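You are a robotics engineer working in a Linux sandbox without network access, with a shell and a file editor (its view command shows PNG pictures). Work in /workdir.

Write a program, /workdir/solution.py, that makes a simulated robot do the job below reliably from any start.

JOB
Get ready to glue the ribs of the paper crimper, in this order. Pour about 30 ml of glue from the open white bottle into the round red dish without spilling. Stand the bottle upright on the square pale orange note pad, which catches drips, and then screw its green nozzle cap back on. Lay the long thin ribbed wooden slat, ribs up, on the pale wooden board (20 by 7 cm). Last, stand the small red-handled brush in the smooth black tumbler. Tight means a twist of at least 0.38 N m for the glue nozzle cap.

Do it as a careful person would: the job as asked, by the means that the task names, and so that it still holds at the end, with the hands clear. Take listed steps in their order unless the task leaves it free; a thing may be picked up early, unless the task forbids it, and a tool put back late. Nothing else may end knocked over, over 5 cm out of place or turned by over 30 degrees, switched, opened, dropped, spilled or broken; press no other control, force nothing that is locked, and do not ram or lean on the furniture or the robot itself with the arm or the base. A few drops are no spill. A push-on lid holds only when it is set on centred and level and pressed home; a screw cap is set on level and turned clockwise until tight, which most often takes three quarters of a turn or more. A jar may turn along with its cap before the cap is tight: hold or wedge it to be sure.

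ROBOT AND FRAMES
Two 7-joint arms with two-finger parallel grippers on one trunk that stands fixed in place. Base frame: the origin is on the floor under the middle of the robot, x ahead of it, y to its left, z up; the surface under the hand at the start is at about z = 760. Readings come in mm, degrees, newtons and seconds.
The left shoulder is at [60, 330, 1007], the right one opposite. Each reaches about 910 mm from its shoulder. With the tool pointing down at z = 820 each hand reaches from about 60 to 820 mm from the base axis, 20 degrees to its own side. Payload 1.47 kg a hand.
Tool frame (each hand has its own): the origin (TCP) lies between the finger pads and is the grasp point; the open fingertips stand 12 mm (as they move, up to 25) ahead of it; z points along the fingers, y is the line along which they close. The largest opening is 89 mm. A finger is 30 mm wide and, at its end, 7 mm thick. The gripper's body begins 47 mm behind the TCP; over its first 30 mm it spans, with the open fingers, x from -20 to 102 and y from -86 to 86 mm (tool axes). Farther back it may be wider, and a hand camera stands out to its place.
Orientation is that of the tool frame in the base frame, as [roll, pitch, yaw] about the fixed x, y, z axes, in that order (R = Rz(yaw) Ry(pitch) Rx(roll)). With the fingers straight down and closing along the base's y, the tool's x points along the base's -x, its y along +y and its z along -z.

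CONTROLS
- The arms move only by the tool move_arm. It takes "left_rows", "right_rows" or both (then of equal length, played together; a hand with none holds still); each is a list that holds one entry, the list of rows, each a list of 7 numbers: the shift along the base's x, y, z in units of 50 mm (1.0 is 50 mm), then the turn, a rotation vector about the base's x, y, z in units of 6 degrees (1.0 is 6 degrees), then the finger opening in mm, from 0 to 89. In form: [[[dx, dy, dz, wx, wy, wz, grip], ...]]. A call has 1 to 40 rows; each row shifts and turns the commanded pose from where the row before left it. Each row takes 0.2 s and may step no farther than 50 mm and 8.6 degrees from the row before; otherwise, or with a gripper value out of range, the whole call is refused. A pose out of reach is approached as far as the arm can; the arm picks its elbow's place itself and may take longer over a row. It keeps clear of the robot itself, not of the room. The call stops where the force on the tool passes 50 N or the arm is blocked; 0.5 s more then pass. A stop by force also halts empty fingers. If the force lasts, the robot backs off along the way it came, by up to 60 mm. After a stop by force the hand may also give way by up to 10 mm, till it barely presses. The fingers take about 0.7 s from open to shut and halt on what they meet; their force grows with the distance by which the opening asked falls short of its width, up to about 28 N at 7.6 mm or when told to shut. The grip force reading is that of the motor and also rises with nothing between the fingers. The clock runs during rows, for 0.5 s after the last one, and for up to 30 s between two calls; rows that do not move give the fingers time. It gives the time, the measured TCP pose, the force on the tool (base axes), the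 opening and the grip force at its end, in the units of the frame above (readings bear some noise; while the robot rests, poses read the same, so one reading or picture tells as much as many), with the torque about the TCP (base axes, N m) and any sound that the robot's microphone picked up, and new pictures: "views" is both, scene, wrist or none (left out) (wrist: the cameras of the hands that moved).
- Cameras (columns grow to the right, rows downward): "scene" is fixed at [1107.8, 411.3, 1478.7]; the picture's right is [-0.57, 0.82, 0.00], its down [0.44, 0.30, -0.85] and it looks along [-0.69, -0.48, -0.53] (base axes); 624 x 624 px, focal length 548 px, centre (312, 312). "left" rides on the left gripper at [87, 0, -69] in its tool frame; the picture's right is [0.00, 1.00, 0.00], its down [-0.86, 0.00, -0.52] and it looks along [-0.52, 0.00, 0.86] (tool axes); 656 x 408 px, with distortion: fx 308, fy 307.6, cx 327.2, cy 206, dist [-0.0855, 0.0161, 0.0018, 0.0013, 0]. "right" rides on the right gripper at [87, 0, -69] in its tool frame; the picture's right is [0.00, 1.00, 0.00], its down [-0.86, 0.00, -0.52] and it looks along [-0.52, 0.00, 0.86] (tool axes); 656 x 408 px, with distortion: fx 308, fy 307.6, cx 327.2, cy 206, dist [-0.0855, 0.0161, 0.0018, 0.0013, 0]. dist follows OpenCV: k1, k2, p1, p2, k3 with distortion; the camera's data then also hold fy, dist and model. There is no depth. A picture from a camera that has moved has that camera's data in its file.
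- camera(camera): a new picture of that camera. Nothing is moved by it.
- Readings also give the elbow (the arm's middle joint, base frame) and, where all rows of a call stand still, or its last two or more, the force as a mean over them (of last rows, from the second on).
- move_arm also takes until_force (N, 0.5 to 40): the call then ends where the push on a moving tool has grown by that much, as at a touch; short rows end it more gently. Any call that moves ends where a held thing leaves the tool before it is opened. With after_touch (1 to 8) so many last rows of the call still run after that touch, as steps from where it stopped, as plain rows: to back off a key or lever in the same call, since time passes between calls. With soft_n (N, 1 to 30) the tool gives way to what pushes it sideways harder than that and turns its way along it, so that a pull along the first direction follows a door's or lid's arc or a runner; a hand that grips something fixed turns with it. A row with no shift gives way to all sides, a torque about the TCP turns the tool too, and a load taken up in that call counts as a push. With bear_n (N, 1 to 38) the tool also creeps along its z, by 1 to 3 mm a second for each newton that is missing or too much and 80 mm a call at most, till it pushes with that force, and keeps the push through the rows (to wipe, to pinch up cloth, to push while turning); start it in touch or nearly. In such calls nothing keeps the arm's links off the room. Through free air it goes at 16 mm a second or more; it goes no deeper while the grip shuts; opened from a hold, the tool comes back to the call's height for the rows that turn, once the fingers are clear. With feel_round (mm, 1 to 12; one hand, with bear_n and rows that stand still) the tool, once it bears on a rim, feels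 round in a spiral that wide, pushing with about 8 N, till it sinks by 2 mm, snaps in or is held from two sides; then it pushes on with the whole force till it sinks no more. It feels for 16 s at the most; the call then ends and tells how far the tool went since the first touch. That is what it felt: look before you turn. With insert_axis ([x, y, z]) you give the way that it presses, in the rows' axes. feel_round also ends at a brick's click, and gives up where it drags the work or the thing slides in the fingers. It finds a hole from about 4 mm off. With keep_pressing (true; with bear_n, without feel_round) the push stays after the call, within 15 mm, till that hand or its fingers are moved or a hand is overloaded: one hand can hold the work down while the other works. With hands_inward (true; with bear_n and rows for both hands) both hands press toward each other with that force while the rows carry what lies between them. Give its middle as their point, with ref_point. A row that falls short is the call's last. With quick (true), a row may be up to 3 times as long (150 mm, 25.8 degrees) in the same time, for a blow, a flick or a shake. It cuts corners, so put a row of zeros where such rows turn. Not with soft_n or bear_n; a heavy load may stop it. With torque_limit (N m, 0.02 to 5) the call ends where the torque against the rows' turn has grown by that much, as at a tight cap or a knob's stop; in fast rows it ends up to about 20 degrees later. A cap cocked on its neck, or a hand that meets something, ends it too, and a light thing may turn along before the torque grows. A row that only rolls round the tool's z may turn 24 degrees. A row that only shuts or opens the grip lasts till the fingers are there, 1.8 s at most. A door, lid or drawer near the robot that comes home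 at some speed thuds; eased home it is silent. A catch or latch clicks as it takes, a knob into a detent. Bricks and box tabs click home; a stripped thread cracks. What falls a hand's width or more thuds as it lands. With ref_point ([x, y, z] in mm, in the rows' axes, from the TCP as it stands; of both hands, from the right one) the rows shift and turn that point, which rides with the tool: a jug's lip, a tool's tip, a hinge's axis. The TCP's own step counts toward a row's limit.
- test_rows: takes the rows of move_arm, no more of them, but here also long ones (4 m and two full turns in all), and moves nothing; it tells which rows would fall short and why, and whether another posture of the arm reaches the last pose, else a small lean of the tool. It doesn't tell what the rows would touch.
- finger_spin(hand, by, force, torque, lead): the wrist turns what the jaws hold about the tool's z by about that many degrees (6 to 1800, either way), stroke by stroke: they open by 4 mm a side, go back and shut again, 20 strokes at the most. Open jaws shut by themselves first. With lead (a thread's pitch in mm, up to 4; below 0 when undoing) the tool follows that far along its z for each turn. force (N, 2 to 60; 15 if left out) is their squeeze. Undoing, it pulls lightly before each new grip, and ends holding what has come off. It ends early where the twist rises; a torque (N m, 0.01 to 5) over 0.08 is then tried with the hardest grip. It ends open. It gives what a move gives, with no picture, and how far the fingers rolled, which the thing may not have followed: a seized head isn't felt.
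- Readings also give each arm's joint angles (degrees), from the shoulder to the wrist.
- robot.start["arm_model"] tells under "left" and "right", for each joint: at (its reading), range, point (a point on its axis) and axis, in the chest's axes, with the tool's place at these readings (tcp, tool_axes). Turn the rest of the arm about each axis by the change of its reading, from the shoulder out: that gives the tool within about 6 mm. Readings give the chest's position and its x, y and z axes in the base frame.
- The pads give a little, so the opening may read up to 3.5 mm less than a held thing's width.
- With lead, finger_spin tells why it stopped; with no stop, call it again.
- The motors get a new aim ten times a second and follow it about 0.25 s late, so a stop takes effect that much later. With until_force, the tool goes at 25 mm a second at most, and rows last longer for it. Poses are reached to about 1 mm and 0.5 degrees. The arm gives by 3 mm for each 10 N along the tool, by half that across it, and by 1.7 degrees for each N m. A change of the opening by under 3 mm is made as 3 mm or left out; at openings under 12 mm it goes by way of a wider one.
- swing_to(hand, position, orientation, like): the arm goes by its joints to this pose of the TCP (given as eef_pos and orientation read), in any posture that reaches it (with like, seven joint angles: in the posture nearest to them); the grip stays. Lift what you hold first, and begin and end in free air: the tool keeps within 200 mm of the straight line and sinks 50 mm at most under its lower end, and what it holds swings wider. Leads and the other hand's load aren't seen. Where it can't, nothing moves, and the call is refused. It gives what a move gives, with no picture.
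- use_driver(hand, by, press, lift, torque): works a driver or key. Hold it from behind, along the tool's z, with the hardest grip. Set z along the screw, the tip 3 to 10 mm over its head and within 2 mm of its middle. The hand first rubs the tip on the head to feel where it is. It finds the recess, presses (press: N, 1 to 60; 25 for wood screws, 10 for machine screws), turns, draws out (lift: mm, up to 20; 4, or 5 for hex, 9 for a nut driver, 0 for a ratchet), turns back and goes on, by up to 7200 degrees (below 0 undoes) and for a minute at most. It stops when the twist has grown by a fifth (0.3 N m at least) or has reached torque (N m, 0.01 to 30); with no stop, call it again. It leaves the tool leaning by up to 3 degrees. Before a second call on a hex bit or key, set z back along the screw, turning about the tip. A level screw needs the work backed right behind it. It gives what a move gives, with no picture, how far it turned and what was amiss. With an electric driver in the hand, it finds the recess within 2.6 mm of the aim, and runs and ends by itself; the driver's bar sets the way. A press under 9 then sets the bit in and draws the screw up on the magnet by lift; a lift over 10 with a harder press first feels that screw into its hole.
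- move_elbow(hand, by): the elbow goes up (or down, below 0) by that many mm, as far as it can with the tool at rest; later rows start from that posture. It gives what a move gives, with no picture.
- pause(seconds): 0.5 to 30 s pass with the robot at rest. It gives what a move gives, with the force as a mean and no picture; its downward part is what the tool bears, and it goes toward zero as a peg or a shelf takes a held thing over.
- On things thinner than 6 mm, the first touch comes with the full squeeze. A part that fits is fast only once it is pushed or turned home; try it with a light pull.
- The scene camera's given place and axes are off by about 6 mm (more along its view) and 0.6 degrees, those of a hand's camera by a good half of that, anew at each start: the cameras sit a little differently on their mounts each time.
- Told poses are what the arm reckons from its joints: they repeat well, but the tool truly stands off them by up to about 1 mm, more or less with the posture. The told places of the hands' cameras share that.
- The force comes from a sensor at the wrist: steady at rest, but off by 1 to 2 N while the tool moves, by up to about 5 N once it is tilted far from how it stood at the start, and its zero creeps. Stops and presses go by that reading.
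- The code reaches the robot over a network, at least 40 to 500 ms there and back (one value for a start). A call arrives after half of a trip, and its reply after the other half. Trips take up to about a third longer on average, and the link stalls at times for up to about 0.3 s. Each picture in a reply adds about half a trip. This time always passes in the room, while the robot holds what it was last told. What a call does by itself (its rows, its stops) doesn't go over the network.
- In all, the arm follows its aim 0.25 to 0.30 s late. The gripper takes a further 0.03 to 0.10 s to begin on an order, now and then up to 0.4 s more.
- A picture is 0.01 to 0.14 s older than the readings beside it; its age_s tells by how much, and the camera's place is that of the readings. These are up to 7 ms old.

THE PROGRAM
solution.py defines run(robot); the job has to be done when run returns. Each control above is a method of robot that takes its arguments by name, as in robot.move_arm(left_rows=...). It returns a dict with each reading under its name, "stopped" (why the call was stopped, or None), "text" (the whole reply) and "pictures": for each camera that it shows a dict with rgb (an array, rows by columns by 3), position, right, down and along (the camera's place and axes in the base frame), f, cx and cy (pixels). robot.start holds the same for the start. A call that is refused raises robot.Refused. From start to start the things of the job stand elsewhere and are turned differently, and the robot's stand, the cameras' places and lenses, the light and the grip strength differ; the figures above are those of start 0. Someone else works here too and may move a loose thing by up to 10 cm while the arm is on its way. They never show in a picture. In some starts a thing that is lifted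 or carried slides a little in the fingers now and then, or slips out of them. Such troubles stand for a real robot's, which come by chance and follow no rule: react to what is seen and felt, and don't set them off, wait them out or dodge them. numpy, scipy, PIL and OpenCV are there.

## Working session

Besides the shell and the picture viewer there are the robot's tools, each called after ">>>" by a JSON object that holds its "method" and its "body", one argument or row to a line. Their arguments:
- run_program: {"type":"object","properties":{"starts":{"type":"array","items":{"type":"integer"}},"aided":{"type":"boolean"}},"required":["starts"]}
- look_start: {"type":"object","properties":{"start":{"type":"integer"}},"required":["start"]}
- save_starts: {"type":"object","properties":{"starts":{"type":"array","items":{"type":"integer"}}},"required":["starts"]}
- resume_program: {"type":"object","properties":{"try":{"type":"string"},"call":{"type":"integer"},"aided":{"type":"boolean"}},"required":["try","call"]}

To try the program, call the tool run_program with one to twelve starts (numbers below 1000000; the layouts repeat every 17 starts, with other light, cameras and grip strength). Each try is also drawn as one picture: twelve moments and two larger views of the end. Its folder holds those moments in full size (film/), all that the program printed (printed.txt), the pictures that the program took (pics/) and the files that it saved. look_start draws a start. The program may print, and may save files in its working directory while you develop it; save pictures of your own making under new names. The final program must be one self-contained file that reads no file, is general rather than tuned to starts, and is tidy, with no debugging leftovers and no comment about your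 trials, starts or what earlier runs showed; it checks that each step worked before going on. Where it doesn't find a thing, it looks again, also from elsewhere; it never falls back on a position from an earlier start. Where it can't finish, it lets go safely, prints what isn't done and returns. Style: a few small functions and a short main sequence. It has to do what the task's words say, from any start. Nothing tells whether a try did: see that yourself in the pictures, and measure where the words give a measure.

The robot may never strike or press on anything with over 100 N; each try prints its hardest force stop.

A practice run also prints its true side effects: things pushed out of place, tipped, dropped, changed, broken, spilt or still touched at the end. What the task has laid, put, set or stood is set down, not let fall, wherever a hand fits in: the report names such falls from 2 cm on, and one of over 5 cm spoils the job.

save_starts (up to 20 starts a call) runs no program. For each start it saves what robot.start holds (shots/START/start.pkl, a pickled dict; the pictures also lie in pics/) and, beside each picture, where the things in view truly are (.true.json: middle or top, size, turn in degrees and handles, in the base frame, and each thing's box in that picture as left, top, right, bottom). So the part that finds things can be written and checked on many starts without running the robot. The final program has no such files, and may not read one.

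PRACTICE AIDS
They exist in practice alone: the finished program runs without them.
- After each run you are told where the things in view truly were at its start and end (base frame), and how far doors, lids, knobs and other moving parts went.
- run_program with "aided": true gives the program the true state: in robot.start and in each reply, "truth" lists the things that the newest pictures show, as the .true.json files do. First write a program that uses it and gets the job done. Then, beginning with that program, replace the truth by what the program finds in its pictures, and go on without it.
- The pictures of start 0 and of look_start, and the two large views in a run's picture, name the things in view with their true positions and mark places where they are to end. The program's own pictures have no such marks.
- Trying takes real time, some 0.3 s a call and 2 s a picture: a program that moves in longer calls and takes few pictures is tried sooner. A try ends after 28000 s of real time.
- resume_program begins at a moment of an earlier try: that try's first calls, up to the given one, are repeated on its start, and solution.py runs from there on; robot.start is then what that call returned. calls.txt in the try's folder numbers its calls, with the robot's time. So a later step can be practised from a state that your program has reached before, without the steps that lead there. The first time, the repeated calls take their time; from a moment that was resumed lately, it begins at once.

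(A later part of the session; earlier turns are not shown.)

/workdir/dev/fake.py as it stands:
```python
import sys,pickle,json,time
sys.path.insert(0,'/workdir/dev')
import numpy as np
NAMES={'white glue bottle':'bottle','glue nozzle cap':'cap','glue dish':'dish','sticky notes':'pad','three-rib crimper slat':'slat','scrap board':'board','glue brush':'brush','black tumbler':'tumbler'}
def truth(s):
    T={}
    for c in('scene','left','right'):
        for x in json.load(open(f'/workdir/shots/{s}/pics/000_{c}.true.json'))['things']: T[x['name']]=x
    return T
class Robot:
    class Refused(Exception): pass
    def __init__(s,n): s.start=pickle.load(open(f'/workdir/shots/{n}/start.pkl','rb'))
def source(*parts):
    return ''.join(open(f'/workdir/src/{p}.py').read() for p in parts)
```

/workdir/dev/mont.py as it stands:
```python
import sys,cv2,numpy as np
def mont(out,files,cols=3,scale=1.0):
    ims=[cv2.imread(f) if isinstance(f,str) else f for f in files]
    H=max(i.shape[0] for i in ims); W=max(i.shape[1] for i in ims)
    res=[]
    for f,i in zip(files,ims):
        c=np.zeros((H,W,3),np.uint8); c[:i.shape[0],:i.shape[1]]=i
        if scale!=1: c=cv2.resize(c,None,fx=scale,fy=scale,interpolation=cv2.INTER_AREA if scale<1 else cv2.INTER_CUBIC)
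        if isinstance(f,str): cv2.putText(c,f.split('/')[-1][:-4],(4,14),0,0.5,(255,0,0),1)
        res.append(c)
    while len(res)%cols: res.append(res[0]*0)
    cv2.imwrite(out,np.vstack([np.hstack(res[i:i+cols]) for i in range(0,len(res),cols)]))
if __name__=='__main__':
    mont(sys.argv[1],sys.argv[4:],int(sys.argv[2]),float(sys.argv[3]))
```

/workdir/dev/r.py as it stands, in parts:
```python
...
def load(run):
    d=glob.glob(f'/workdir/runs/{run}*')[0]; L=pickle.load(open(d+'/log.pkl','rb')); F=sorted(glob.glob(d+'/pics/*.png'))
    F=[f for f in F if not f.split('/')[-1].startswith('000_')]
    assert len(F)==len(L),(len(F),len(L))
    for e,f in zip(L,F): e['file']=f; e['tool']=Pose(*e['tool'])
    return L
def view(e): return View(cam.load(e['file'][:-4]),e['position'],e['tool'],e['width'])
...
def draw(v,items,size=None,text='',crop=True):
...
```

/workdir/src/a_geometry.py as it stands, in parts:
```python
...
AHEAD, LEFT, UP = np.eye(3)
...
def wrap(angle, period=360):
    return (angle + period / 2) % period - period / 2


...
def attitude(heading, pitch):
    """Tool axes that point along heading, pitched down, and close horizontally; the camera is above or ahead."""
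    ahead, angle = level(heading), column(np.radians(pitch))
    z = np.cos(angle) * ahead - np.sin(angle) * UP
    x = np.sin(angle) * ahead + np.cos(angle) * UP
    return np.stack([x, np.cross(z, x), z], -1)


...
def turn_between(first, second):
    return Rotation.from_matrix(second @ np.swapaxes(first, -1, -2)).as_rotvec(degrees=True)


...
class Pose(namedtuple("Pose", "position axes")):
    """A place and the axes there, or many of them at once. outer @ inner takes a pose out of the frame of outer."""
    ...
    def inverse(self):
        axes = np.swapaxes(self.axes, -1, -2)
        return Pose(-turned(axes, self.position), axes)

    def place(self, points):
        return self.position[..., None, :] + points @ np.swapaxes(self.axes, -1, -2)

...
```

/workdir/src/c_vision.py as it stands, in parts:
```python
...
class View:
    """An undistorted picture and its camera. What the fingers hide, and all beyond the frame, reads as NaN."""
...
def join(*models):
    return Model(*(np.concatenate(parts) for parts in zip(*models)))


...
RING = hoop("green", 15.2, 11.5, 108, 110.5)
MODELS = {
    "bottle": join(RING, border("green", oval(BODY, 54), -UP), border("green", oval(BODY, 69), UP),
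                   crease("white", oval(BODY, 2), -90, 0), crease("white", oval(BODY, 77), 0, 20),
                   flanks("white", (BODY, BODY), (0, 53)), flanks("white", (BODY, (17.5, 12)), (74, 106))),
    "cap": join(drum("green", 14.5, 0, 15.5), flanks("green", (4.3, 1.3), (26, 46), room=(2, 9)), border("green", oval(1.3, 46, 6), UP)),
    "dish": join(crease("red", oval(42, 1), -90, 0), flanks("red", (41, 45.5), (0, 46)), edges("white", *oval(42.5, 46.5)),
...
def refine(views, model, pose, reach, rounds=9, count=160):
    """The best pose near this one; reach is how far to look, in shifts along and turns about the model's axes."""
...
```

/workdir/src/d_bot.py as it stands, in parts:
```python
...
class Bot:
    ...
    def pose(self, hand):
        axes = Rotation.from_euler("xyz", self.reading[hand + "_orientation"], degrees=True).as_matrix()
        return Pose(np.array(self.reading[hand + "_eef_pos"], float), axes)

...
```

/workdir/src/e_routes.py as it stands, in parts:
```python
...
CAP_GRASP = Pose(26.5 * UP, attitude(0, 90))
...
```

```bash
cd /workdir && grep -h "find board\|heard" runs/012_start105/printed.txt | cut -c1-140 | head -8;  grep -h "^touch\|^backed\|^grip\|^down" runs/006_start2*/printed.txt | cut -c1-130; for s in 102 103 104 105; do echo $s; grep -h "set_cap_on/move\|stroke/move\|regard cap\|regard bottle\|stand_bottle/watch bottle" runs/012_start$s/printed.txt | grep -v "stroke/move.*w 29.[0-9] $" | cut -c14-215 | sed 's/screw_cap.//; s/stopped in row//; s/the force on the tool changed by as much as was asked/FORCE/; s/the torque grew by the amount asked/TORQUE/' | awk -v s=$s 's!=102'; done
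```

```text
[ 14 t=  18.9] find board score 0.52/148 [611.0, -299.0, 760.0] 89.0 err [0.8, -0.6, -0.0] yaw -0 tilt 0/0
[143 t= 236.3] find board score 0.72/115 [611.0, -362.0, 760.0] -269.0 err [0.7, -0.0, -0.0] yaw -0 tilt 0/0
[166 t= 278.7] find board score 0.73/128 [611.0, -362.0, 760.0] -270.0 err [0.7, -0.1, -0.0] yaw -1 tilt 0/0
[189 t= 325.0] find board score 0.64/139 [610.0, -362.0, 760.0] -269.0 err [0.2, -0.2, -0.0] yaw -0 tilt 0/0
[212 t= 368.3] find board score 0.70/119 [611.0, -362.0, 760.0] -270.0 err [0.9, -0.2, -0.0] yaw -1 tilt 0/0
[235 t= 412.1] find board score 0.74/136 [611.0, -362.0, 760.0] -269.0 err [1.0, 0.0, -0.0] yaw -0 tilt 0/0
[258 t= 458.7] find board score 0.67/180 [611.0, -362.0, 760.0] -270.0 err [0.7, -0.1, -0.0] yaw -1 tilt 0/0
[281 t= 498.3] find board score 0.77/127 [610.0, -362.0, 760.0] -269.0 err [0.4, 0.1, 0.0] yaw -0 tilt 0/0
touch right t 54.6 [369.5, 104.3, 903.2] [179.8, -0.2, 137.8] F [0.5, -0.5, 0.8] T [0.0, 0.01, 0.0] w 29.6 28.1 q [2.4, 27.5, 59.8
touch left t 54.6 [370.5, 94.2, 812.2] [-179.9, -72.0, 92.7] F [0.1, 0.3, 0.0] T [0.01, 0.03, 0.04] w 40.0 28.3 q [85.2, 55.4, -36
touch left t 102.1 [701.0, 67.5, 786.4] [180.0, 11.5, 90.2] F [0.1, 0.6, 0.3] T [-0.08, 0.03, 0.0] w 36.0 0.2 q [-3.5, 60.7, 38.4,
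backed left t 103.0 [701.1, 67.9, 787.4] [180.0, 11.6, 90.2] F [0.1, 0.6, 0.1] T [-0.07, 0.02, 0.0] w 36.0 0.0 q [-3.5, 60.6, 38.5
grip left t 104.2 [701.1, 67.9, 787.3] [180.0, 11.6, 90.2] F [0.2, 0.6, 0.2] T [-0.08, 0.03, 0.01] w 19.7 27.5 q [-3.5, 60.6, 38.5
down left t 112.6 [528.9, -110.9, 799.1] [179.9, 12.1, 85.0] F [-0.1, 0.1, 0.2] T [0.0, -0.01, 0.0] w 19.7 27.6 q [8.8, 48.5, 40.8
touch left t 128.7 [356.8, -188.2, 793.9] [179.9, -10.3, -112.3] F [0.4, 0.5, 0.4] T [-0.11, 0.03, 0.0] w 35.7 0.2 q [24.9, 40.0, 
grip left t 131.5 [355.0, -188.6, 796.2] [179.9, -10.2, -111.8] F [0.5, 0.4, 0.0] T [-0.06, 0.08, -0.01] w 0.0 23.4 q [25.0, 39.6,
down left t 143.3 [617.0, -56.5, 899.7] [179.3, 79.9, -150.6] F [0.4, -0.7, 0.2] T [-0.03, 0.03, 0.09] w 0.0 22.6 q [44.4, 48.9, 1
touch right t 57.3 [367.5, 135.8, 897.7] [179.9, 0.3, 147.8] F [0.4, 0.5, 0.2] T [-0.09, -0.02, 0.0] w 29.3 26.0 q [16.0, 28.3, 48
touch left t 57.3 [365.0, 145.4, 811.9] [179.3, -74.8, -76.0] F [0.0, -1.0, 0.5] T [0.14, 0.0, 0.02] w 39.2 28.1 q [86.9, -71.0, -
touch right t 103.1 [666.2, -109.5, 784.4] [179.9, -0.1, 83.6] F [0.0, 0.4, 0.5] T [-0.04, 0.02, -0.01] w 35.6 0.2 q [-7.5, 54.3, 
backed right t 104.0 [666.0, -109.9, 785.3] [179.9, -0.1, 83.6] F [0.0, 0.3, -0.2] T [-0.06, 0.0, 0.0] w 35.6 0.0 q [-7.6, 54.1, 4
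grip right t 105.0 [666.0, -109.9, 785.3] [179.9, -0.1, 83.6] F [0.1, 0.3, -0.1] T [-0.04, 0.0, 0.01] w 19.6 28.0 q [-7.6, 54.1, 4
down right t 111.9 [535.9, -312.7, 797.6] [180.0, 0.0, 118.3] F [0.2, 0.1, 0.6] T [0.02, 0.05, 0.01] w 19.6 27.9 q [-52.3, 29.0, 5
touch right t 129.2 [320.4, -268.4, 785.8] [179.9, -4.7, 61.3] F [0.3, -0.1, 0.4] T [0.03, 0.03, 0.01] w 35.6 0.0 q [-102.8, 70.4,
grip right t 131.5 [320.4, -268.4, 788.3] [179.7, -4.9, 61.1] F [-0.1, 0.0, 0.3] T [0.03, -0.05, 0.0] w 16.0 27.7 q [-103.3, 70.6,
down right t 144.6 [540.0, 115.2, 901.9] [-179.7, 85.1, -149.8] F [0.3, -0.4, 0.4] T [0.07, -0.05, 0.1] w 16.0 27.6 q [-86.1, -37.
102
103
] stand_bottle/take/regard bottle score 0.41/65 moved [0.3, 0.0, 1.9] [0.0, -1.0, -0.0] err [-1.2, 0.5, 1.9] yaw 1 tilt 1/0
] stand_bottle/regard bottle score 0.43/65 moved [0.9, 0.0, -0.3] [0.0, -0.0, -0.0] err [-1.8, 0.7, 1.8] yaw 1 tilt 0/1
] stand_bottle/watch bottle score 0.49/73 moved [-1.6, 0.5, 0.0] [0.0, 0.0, -1.0] err [-1.4, 0.5, 0.0] yaw 0 tilt 0/0
] take/regard cap score 0.50/35 moved [0.2, 0.0, 0.3] [-0.0, 2.0, 0.0] err [-1.7, -0.0, -0.5] yaw 0 tilt 2/0
] set_cap_on/sight_cap/regard cap score 0.39/35 moved [1.4, 0.0, 2.5] [-0.0, 1.0, 0.0] err [1.2, -1.2, 2.2] yaw 0 tilt 1/2
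] set_cap_on/sight_cap/regard cap score 0.47/47 moved [0.6, -0.0, 0.4] [0.0, 1.0, -0.0] err [1.4, -1.2, 2.1] yaw 0 tilt 1/2
] set_cap_on/sight_cap/regard cap score 0.46/47 moved [-1.3, 0.0, -0.7] [0.0, 0.0, -0.0] err [0.5, -1.0, 1.7] yaw 0 tilt 0/3
] set_cap_on/move left [356.9, 29.0, 912.4] [180.0, -3.5, -22.9] F [-0.9, -0.8, 0.7] T [0.12, 0.08, 0.01] w 29.5  7 (left hand): the force on the tool changed by as much as was a
] tighten/stroke/move left [359.4, 28.0, 908.7] [179.9, 0.0, -58.7] F [-0.7, -0.6, 0.2] T [0.08, -0.01, -0.18] w 29.5  17 (left hand): TORQUE; the co
] tighten/stroke/move left [359.8, 27.4, 911.8] [-179.9, 0.0, 19.6] F [-1.3, -0.1, 0.3] T [0.04, -0.1, -0.09] w 29.5  3 (left hand): TORQUE; the comm
104
] stand_bottle/take/regard bottle score 0.37/64 moved [-0.3, 0.0, 3.9] [0.0, -0.0, -0.0] err [-0.5, 0.8, 3.5] yaw -31 tilt 0/0
] stand_bottle/regard bottle score 0.33/65 moved [0.8, 0.0, 0.3] [0.0, -1.0, 0.0] err [0.1, 1.4, 3.7] yaw -32 tilt 1/0
] stand_bottle/watch bottle score 0.41/77 moved [0.1, -0.2, 0.0] [0.0, 0.0, 1.0] err [1.3, 0.4, 0.0] yaw -31 tilt 0/0
] take/regard cap score 0.50/35 moved [-1.1, 0.0, -2.2] [-0.0, 0.0, 0.0] err [0.5, 3.8, -2.7] yaw 0 tilt 0/0
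] set_cap_on/sight_cap/regard cap score 0.44/35 moved [0.1, 0.0, 0.1] [0.0, 0.0, 0.0] err [0.6, 2.5, -2.5] yaw 0 tilt 0/0
] set_cap_on/sight_cap/regard cap score 0.51/46 moved [1.0, -0.0, 1.6] [-0.0, -0.0, -0.0] err [1.3, 2.2, -0.2] yaw 0 tilt 0/0
] set_cap_on/sight_cap/regard cap score 0.47/50 moved [-1.0, 0.0, -1.7] [0.0, -2.0, -0.0] err [-0.3, 3.1, -2.5] yaw 0 tilt 1/0
] set_cap_on/move left [355.9, -154.3, 922.5] [179.8, 1.8, -58.9] F [-0.5, 0.0, 0.8] T [0.02, -0.07, 0.0] w 29.3  5 (left hand): the force on the tool changed by as much as was a
] set_cap_on/move left [355.5, -150.4, 913.5] [179.8, 0.9, -58.8] F [0.2, -0.4, 0.8] T [-0.02, -0.02, -0.01] w 29.3  1 (left hand): it sank and bears again, or is held from two s
] tighten/stroke/move left [356.2, -150.5, 906.8] [-179.9, 0.0, -103.9] F [-0.6, 1.2, 4.9] T [0.13, 0.11, 0.03] w 28.9 
] tighten/stroke/move left [356.4, -151.6, 907.3] [-179.9, 0.0, -93.4] F [-0.7, 0.2, 0.9] T [0.08, -0.01, -0.16] w 29.6  17 (left hand): TORQUE; the 
] tighten/stroke/move left [357.1, -151.8, 911.4] [179.9, -0.2, -15.9] F [-0.5, -0.1, 0.3] T [0.02, -0.09, -0.06] w 29.6  3 (left hand): TORQUE; the 
105
] stand_bottle/take/regard bottle score 0.42/70 moved [4.8, 0.0, 0.2] [-0.0, -2.0, 0.0] err [0.7, -1.2, -0.3] yaw 2 tilt 2/0
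] stand_bottle/regard bottle score 0.45/72 moved [0.1, 0.0, 0.1] [-0.0, 0.0, -0.0] err [-1.0, -1.2, 0.9] yaw 5 tilt 1/3
] stand_bottle/watch bottle score 0.46/77 moved [-4.6, -0.1, 0.0] [0.0, 0.0, -1.0] err [0.1, 0.0, 0.0] yaw 4 tilt 0/0
] take/regard cap score 0.55/35 moved [1.2, 0.0, 1.1] [-0.0, 0.0, 0.0] err [-0.2, 0.4, 0.5] yaw -0 tilt 0/0
] set_cap_on/sight_cap/regard cap score 0.51/35 moved [1.2, -0.0, 1.1] [0.0, 1.0, 0.0] err [0.1, 1.5, 2.2] yaw 0 tilt 1/0
] set_cap_on/sight_cap/regard cap score 0.50/50 moved [-2.6, -0.0, -2.2] [-0.0, -1.0, 0.0] err [-1.1, -0.9, 0.7] yaw -0 tilt 1/1
] set_cap_on/sight_cap/regard cap score 0.42/58 moved [0.4, 0.0, -0.7] [0.0, 1.0, 0.0] err [-1.4, 0.3, -0.1] yaw -0 tilt 1/0
] set_cap_on/move right [456.6, 171.3, 922.2] [-179.7, 0.1, 55.8] F [-0.2, -0.3, 0.6] T [0.02, -0.01, 0.0] w 29.4  4 (right hand): the force on the tool changed by as much as was
] set_cap_on/move right [458.6, 167.9, 909.2] [-179.7, -0.2, 55.9] F [-0.3, 0.5, 1.4] T [-0.01, -0.05, 0.0] w 29.4  1 (right hand): it sank and bears again, or is held from two s
] tighten/stroke/move right [456.0, 171.2, 907.8] [-179.9, -0.3, 19.3] F [1.0, -0.3, 1.1] T [0.02, -0.03, -0.11] w 29.1  18 (right hand): TORQUE; the
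] tighten/stroke/move right [455.9, 171.2, 911.6] [-180.0, -0.2, 99.3] F [0.2, 0.2, 0.7] T [0.02, 0.04, -0.11] w 29.4  3 (right hand): TORQUE; the co
```

View /workdir/runs/012_start105/film.png

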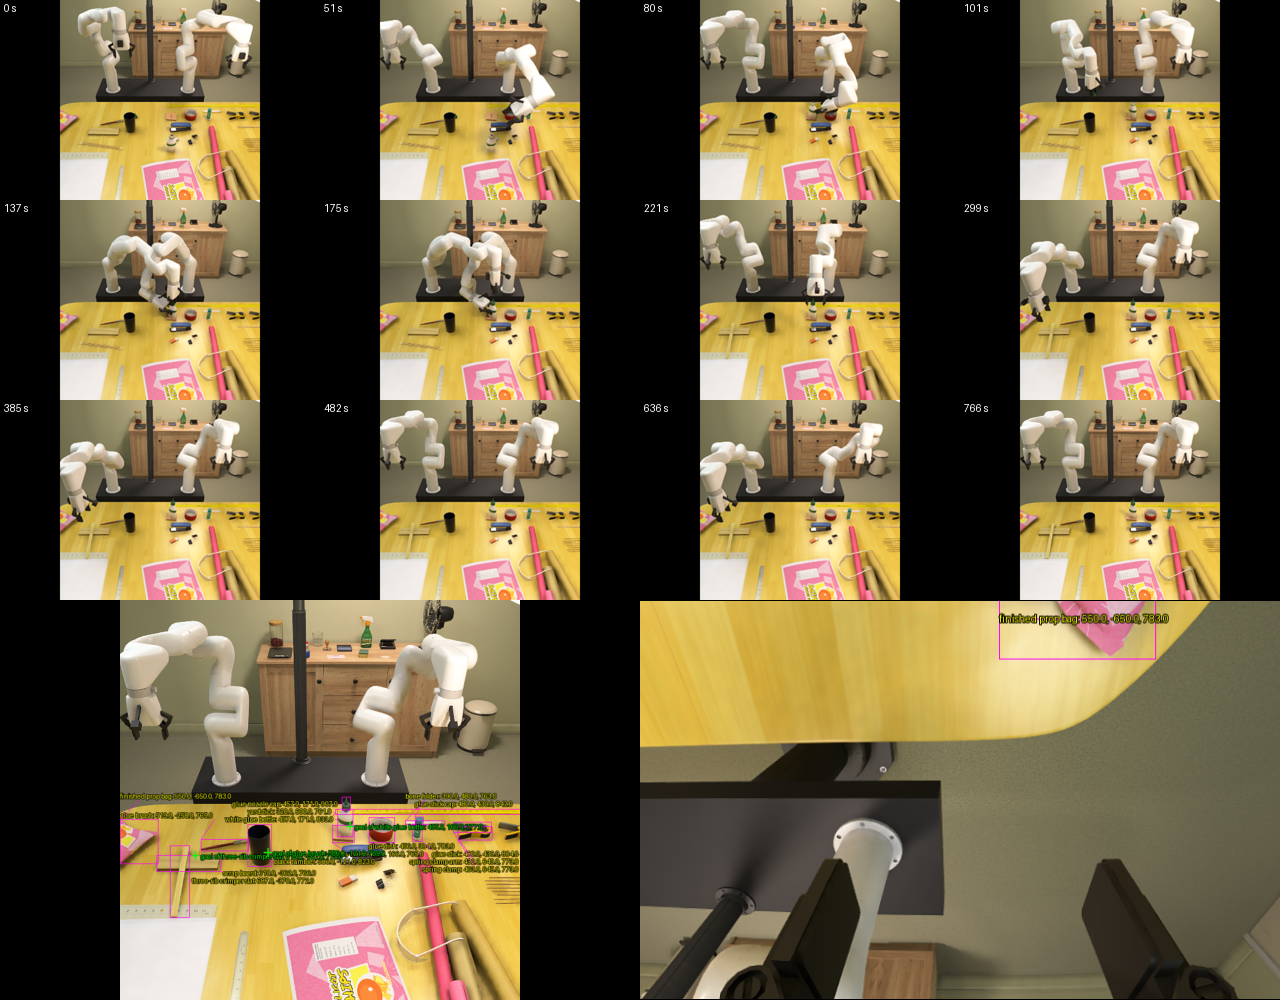

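```bash
cd /workdir/dev && export OMP_NUM_THREADS=1 OPENBLAS_NUM_THREADS=1 && python - <<'E'
from r import *
L=load('012_start105'); last=None; out=[]
for i,e in enumerate(L):
    if 100<e['n']<135:
        b=e['truth']['board']; s=e['truth']['slat']; print(e['n'],e['tag'],b['centre'],b['yaw'],'fresh' if b['when']==i else 'old',s['centre'],s['tilt'])
    if e['n'] in (113,120): out.append(cv2.resize(cv2.imread(e['file'])[130:330,200:460],None,fx=3,fy=3,interpolation=cv2.INTER_CUBIC))
mont('/workdir/my/m.png',out,2,1)
for r in ('102','103','104','105'):
    L=load('012_start'+r); print(r,[(e['n'],e['truth']['bottle']['centre'],e['truth']['bottle']['tilt']) for e in L if 'stand_bottle' in e['tag']][3:])
E
```

```text
101 screw_cap/watch [610.0, -298.0, 766.0] 89.0 fresh [731.0, -294.0, 762.0] 0
102 screw_cap/watch [610.0, -298.0, 766.0] 89.0 fresh [731.0, -294.0, 762.0] 0
107 lay_slat/take/seize/watch [610.0, -298.0, 766.0] 89.0 fresh [731.0, -294.0, 762.0] 0
109 lay_slat/take/seize/watch [610.0, -298.0, 766.0] 89.0 fresh [731.0, -294.0, 762.0] 0
111 lay_slat/take/seize/watch [610.0, -298.0, 766.0] 89.0 fresh [731.0, -294.0, 762.0] 0
113 lay_slat/take/seize/watch [610.0, -298.0, 766.0] 89.0 fresh [731.0, -294.0, 762.0] 0
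120 lay_slat/take/regard [610.0, -298.0, 766.0] 89.0 fresh [731.0, -293.0, 812.0] 0
131 survey [610.0, -362.0, 766.0] 91.0 fresh [687.0, -370.0, 772.0] 177
133 survey [610.0, -362.0, 766.0] 91.0 fresh [687.0, -370.0, 772.0] 177
102 [(22, [504.0, 28.0, 823.0], 0), (26, [504.0, 28.0, 973.0], 0), (29, [420.0, 133.0, 892.0], 2), (30, [420.0, 133.0, 892.0], 2), (33, [420.0, 131.0, 834.0], 3), (36, [421.0, 128.0, 833.0], 0)]
103 [(22, [512.0, 51.0, 823.0], 0), (26, [512.0, 52.0, 973.0], 0), (29, [359.0, 28.0, 891.0], 1), (30, [359.0, 28.0, 891.0], 1), (33, [358.0, 27.0, 833.0], 2), (36, [360.0, 27.0, 833.0], 0)]
104 [(22, [696.0, 71.0, 823.0], 0), (26, [696.0, 72.0, 974.0], 0), (29, [356.0, -151.0, 888.0], 0), (30, [356.0, -151.0, 888.0], 0), (33, [356.0, -152.0, 833.0], 1), (36, [355.0, -152.0, 833.0], 0)]
105 [(22, [763.0, 146.0, 823.0], 0), (26, [762.0, 146.0, 973.0], 0), (29, [455.0, 167.0, 892.0], 3), (30, [455.0, 167.0, 892.0], 3), (33, [456.0, 168.0, 834.0], 2), (36, [457.0, 171.0, 833.0], 0)]
```

View /workdir/my/m.png

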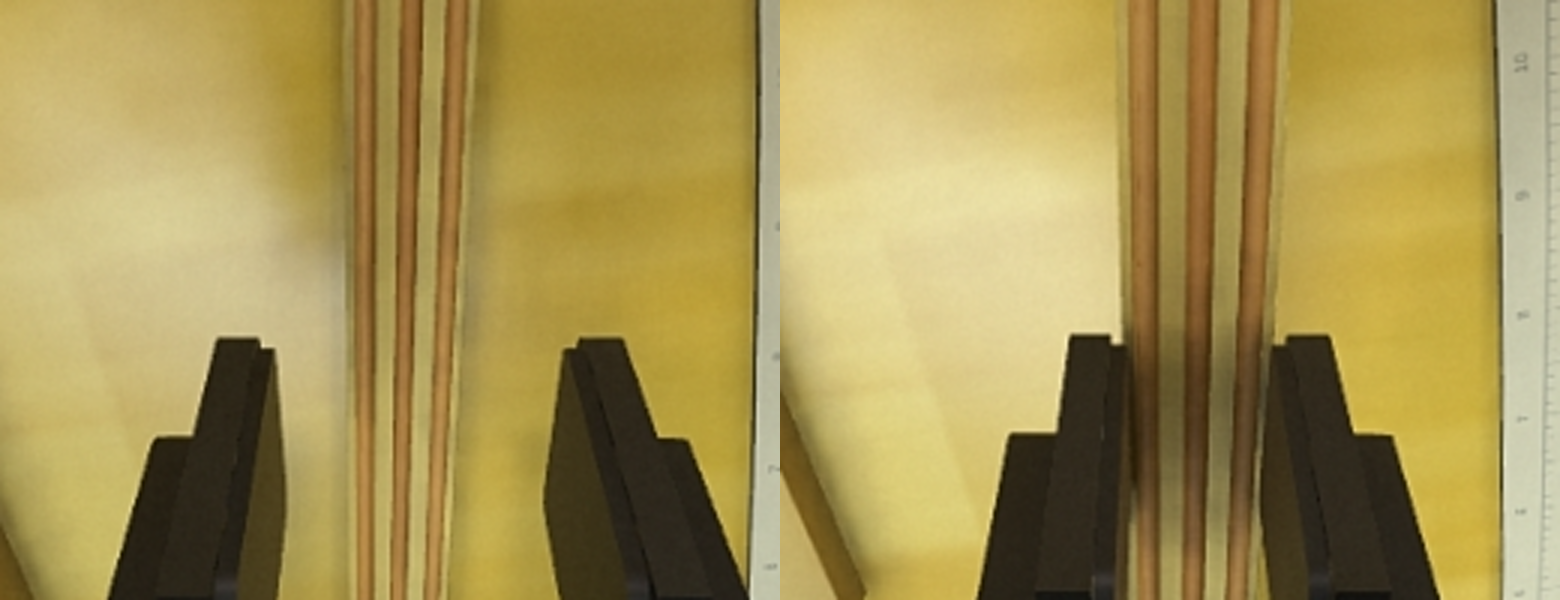

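```bash
cd /workdir/dev && export OMP_NUM_THREADS=1 OPENBLAS_NUM_THREADS=1 && python - <<'E'
from r import *
out=[]
for r in ('102','104','105'):
    L=load('012_start'+r); S=[e for e in L if 'sight_cap' in e['tag']]
    for a,b in ((S[2],S[3]),(S[4],S[5])):
        own,oth,cap=b['fits']
        va=View(cam.load(a['file'][:-4]),a['position']); vb=view(b); vb.position=vb.position+own[2][0]-oth[2][0]
        for v in (va,vb):
            v.rgb=255*(v.rgb.clip(0,255)/255)**0.7
            out.append(draw(v,[(MODELS['cap'],Pose(*cap[2])),(RING,Pose(*own[2]))],size=390,text=f"{r} {a['n']}"))
mont('/workdir/my/m.png',out,4,1)
E
```

```text
(no output)
```

View /workdir/my/m.png

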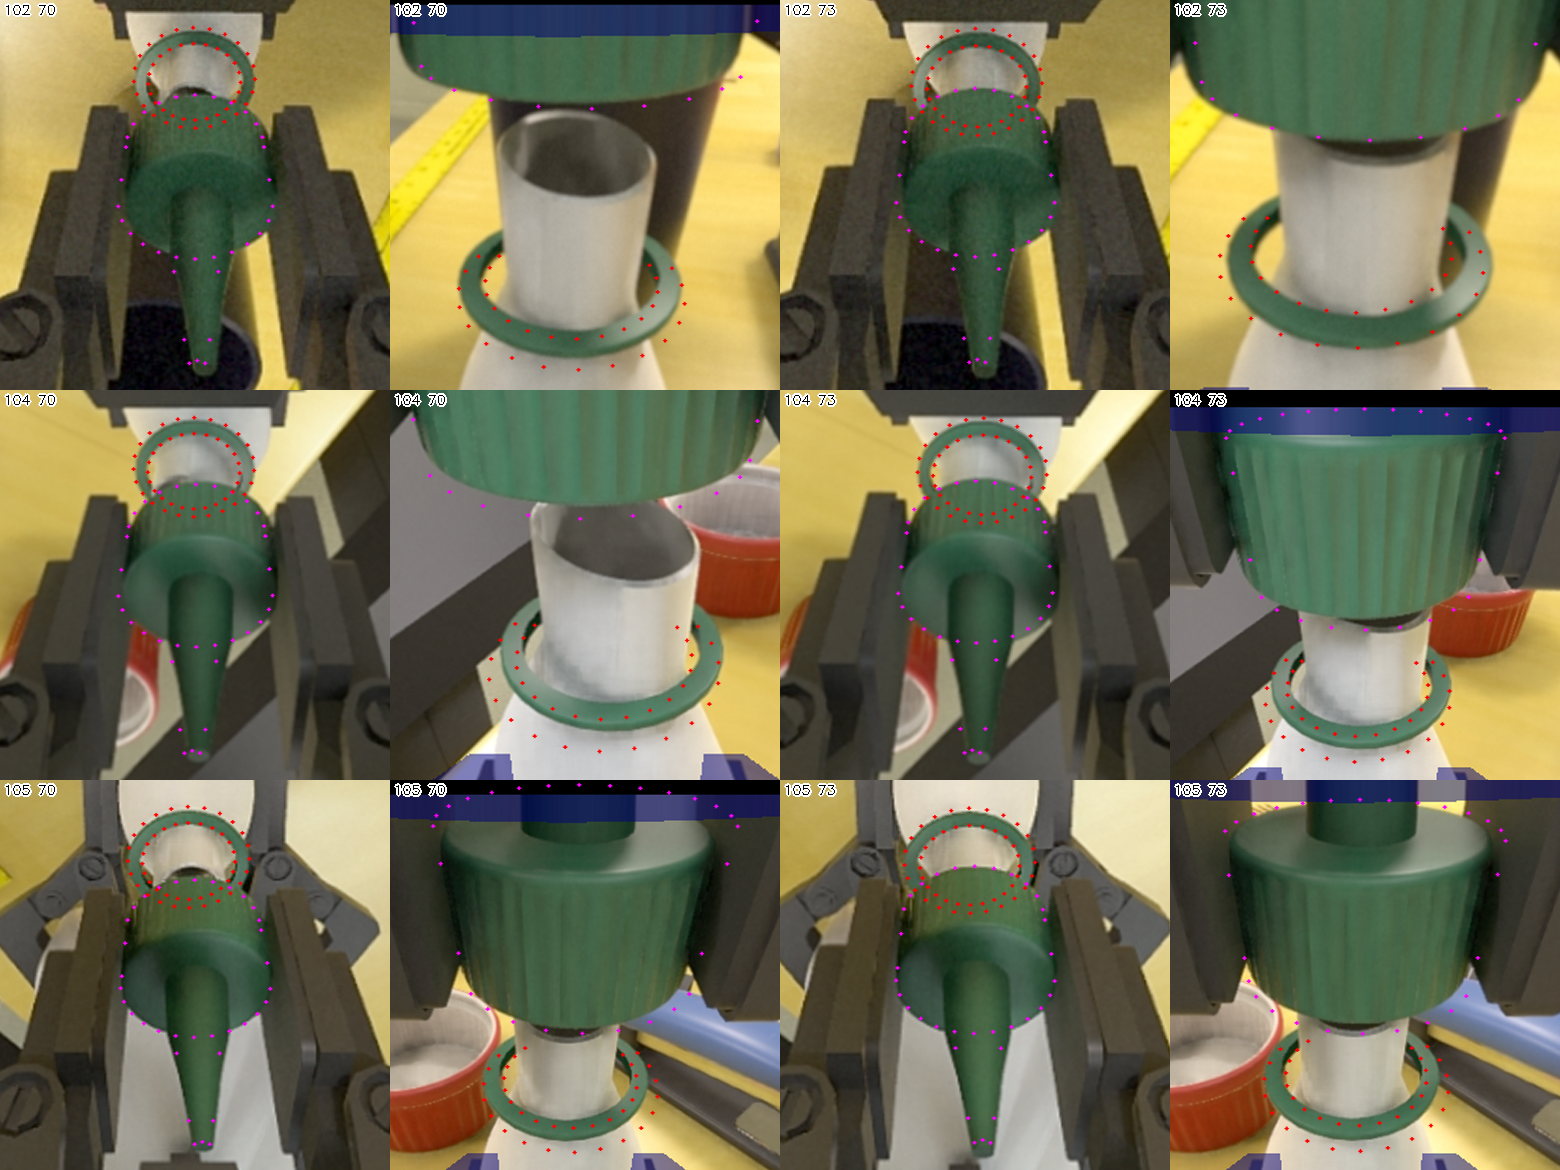

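```bash
cd /workdir/dev && export OMP_NUM_THREADS=1 OPENBLAS_NUM_THREADS=1 && python - <<'E'
from r import *
for r in ('102','103','104','105'):
    L=load('012_start'+r); S=[e for e in L if 'sight_cap' in e['tag']]
    for a,b in ((S[0],S[1]),(S[2],S[3]),(S[4],S[5])):
        own,oth,cap=b['fits']
        va=View(cam.load(a['file'][:-4]),a['position']); vb=view(b)
        t=np.array(b['truth']['cap']['centre'])-b['truth']['bottle']['centre']+[0,0,40]
        start=a['tool']@CAP_GRASP.inverse(); res=[]
        for reach in ((5,4,5,0,0,0),(5,4,5,0,0,0),(5,4,5,0,8,0)):
            f=refine([va,vb],MODELS['cap'],start,reach,12)
            res.append(f"{f.score:.2f} {f.pose.position+23*f.pose.axes[:,2]-23*UP-own[2][0]-t} {turn_between(start.axes,f.pose.axes).round(0)}")
        print(r,a['n'],'true rel',t,' | '.join(res))
E
```

```text
102 67 true rel [ -1.   1. 157.] 0.54 [-0.48 -0.49  0.03] [0. 0. 0.] | 0.54 [-0.52 -0.28 -0.12] [0. 0. 0.] | 0.54 [-0.24 -1.11  0.49] [2. 0. 0.]
102 70 true rel [ -1.   0. 135.] 0.60 [-0.09  0.47  0.5 ] [0. 0. 0.] | 0.60 [-0.22  0.67  0.39] [0. 0. 0.] | 0.60 [ 0.12 -0.18  0.83] [1. 0. 0.]
102 73 true rel [  0.   1. 129.] 0.60 [-0.45  1.51 -0.97] [0. 0. 0.] | 0.59 [-0.55  1.67 -1.08] [0. 0. 0.] | 0.59 [-0.53  0.61 -0.46] [ 1.  0. -0.]
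103 67 true rel [  0.   2. 157.] 0.40 [-0.06 -0.41  0.16] [0. 0. 0.] | 0.40 [ 0.05 -0.43  0.27] [0. 0. 0.] | 0.39 [ 2.2  -1.32  2.22] [ 1.  2. -0.]
103 70 true rel [ -2.   1. 133.] 0.49 [0.54 0.39 0.89] [0. 0. 0.] | 0.49 [0.47 0.43 0.84] [0. 0. 0.] | 0.49 [ 1.44 -0.13  1.53] [1. 3. 0.]
103 73 true rel [ -2.   1. 128.] 0.49 [-0.77 -0.29  0.34] [0. 0. 0.] | 0.49 [-0.83 -0.28  0.28] [0. 0. 0.] | 0.49 [-0.57 -0.48  0.45] [ 1.  1. -0.]
104 67 true rel [ -1.  -3. 159.] 0.53 [-0.33 -0.32 -0.31] [0. 0. 0.] | 0.53 [-0.35 -0.25 -0.35] [0. 0. 0.] | 0.52 [-0.15 -0.61 -0.2 ] [ 1.  1. -0.]
104 70 true rel [  0.  -3. 137.] 0.60 [-0.46  0.08  0.28] [0. 0. 0.] | 0.60 [-0.62  0.22  0.21] [0. 0. 0.] | 0.60 [-0.3  -0.28  0.5 ] [ 0.  0. -0.]
104 73 true rel [  1.   0. 131.] 0.60 [-0.86 -0.14 -0.42] [0. 0. 0.] | 0.60 [-0.73 -0.44 -0.13] [0. 0. 0.] | 0.60 [-0.69 -0.48 -0.11] [ 0.  0. -0.]
105 67 true rel [ -1.   0. 155.] 0.51 [0.3  0.11 0.73] [0. 0. 0.] | 0.51 [ 0.09 -0.19  0.43] [0. 0. 0.] | 0.51 [ 0.1  -0.11  0.58] [ 0. -0. -0.]
105 70 true rel [ -1.  -2. 132.] 0.50 [-0.5 -1.2  0.7] [0. 0. 0.] | 0.50 [-0.42 -1.09  0.65] [0. 0. 0.] | 0.51 [-0.62 -1.55  0.84] [ 2. -1. -0.]
105 73 true rel [  1.   0. 129.] 0.47 [-0.14 -0.05 -0.24] [0. 0. 0.] | 0.47 [-0.14 -0.07 -0.19] [0. 0. 0.] | 0.48 [-0.09 -0.13 -0.11] [ 0. -0.  0.]
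```

```bash
cd /workdir/dev && export OMP_NUM_THREADS=1 OPENBLAS_NUM_THREADS=1 && python - <<'E'
from r import *
for r in ('012_start102','012_start103','012_start104','012_start105','008'):
    L=load(r); S=[e for e in L if 'sight_cap' in e['tag']][::2] or [e for e in L if e['tag'].endswith('set_cap_on')]
    for a in S:
        va=View(cam.load(a['file'][:-4]),a['position'])
        ring=refine([va],RING,Pose(*a['things']['bottle']),(5,5,0,0,0,0))
        t=np.array(a['truth']['cap']['centre'])-a['truth']['bottle']['centre']+[0,0,40]
        start=a['tool']@CAP_GRASP.inverse(); res=[]
        for reach in ((5,3,5,0,0,0),(5,3,5,0,0,0)):
            f=refine([va],MODELS['cap'],start,reach,12)
            res.append(f"{f.score:.2f} {f.pose.position-ring.pose.position-t}")
        print(r[-3:],a['n'],f'{ring.score:.2f}',' | '.join(res))
    for a in L:
        if a['tag'].endswith('regard') and a['fits'][0][0]=='bottle':
            va=View(cam.load(a['file'][:-4]),a['position']); res=[]
            g=Pose(56*UP,attitude(0,round((90+np.degrees(np.arcsin(0)))*0+25)))
            start=Pose(*a['fits'][0][1])
            if 'take' not in a['tag']: continue
            for reach in ((6,3,6,0,0,0),(6,3,6,0,8,0),(6,3,6,0,0,25)):
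                f=refine([va],MODELS['bottle'],start,reach,12); d=start.inverse()@f.pose
                res.append(f"{f.score:.2f} {f.pose.place(np.array([[0,0,63]]))[0]-a['truth']['bottle']['centre']} {turn_between(np.eye(3),d.axes).round(0)}")
            print('   bottle',a['n'],' | '.join(res),round(wrap(a['truth']['bottle']['yaw']-start.yaw,180)))
E
```

```text
102 67 0.50 0.54 [-0.48  0.14 -0.59] | 0.54 [-0.36 -0.72  0.04]
102 70 0.45 0.54 [ 0.37 -0.59  0.71] | 0.54 [ 0.26 -0.57  0.72]
102 73 0.40 0.53 [-0.02 -0.41  0.37] | 0.53 [ 0.   -0.86  0.77]
   bottle 26 0.38 [ 0.01 -0.71 -0.55] [0. 0. 0.] | 0.39 [-0.29 -0.37 -0.42] [-0. -0.  0.] | 0.39 [-0.01 -0.91  0.33] [ 0. -0.  1.] 9
103 67 0.53 0.40 [ 1.2  -0.84  0.83] | 0.40 [ 1.   -0.94  0.69]
103 70 0.50 0.40 [ 1.57 -0.92  0.65] | 0.40 [ 1.25 -0.73  0.27]
103 73 0.44 0.40 [ 1.51 -1.74  1.63] | 0.41 [-0.31 -1.1  -0.34]
   bottle 26 0.42 [-1.77 -0.74  1.87] [0. 0. 0.] | 0.43 [-2.02  0.41  0.01] [ 0. -1. -0.] | 0.41 [-1.4  -0.23  1.25] [-0.  0. -1.] -1
104 67 0.48 0.53 [-0.75 -0.   -0.89] | 0.53 [-0.31 -0.74 -0.14]
104 70 0.44 0.53 [-0.2  -0.88  1.04] | 0.52 [-0.72 -0.31  0.35]
104 73 0.41 0.52 [-1.02  0.08 -0.76] | 0.52 [-0.73 -0.73  0.17]
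   bottle 26 0.35 [-0.62  0.73  2.51] [0. 0. 0.] | 0.35 [-1.11  0.93  2.16] [-0.  1.  0.] | 0.39 [0.24 0.32 4.67] [-0.  0. 22.] 31
105 67 0.53 0.51 [0.26 0.43 0.87] | 0.51 [0.41 0.31 0.93]
105 70 0.49 0.48 [ 0.32 -0.01  1.41] | 0.48 [0.65 0.85 2.07]
105 73 0.43 0.48 [-0.05 -0.21  1.64] | 0.48 [-0.1  -0.26  1.56]
   bottle 26 0.46 [-0.73 -0.34 -1.93] [0. 0. 0.] | 0.49 [-0.5  -1.2  -1.05] [-0. -1. -0.] | 0.47 [-0.52 -0.2  -1.02] [-0.  0. -4.] -2
008 274 0.48 0.34 [-1.02  0.25 -1.89] | 0.35 [-1.42  0.45 -2.41]
008 277 0.48 0.39 [-0.99 -0.15 -1.94] | 0.39 [-0.98 -0.16 -1.91]
   bottle 26 0.44 [ 0.92 -0.9   1.12] [0. 0. 0.] | 0.43 [-0.31 -0.22 -1.52] [0. 0. 0.] | 0.44 [ 0.56 -0.56  0.7 ] [ 0.  0. -2.] 9
   bottle 232 0.45 [-1.22  1.96 -1.94] [0. 0. 0.] | 0.43 [-1.01  1.08 -1.9 ] [ 0.  1. -0.] | 0.47 [-1.1   2.06 -1.62] [ 0. -0.  2.] 8
```

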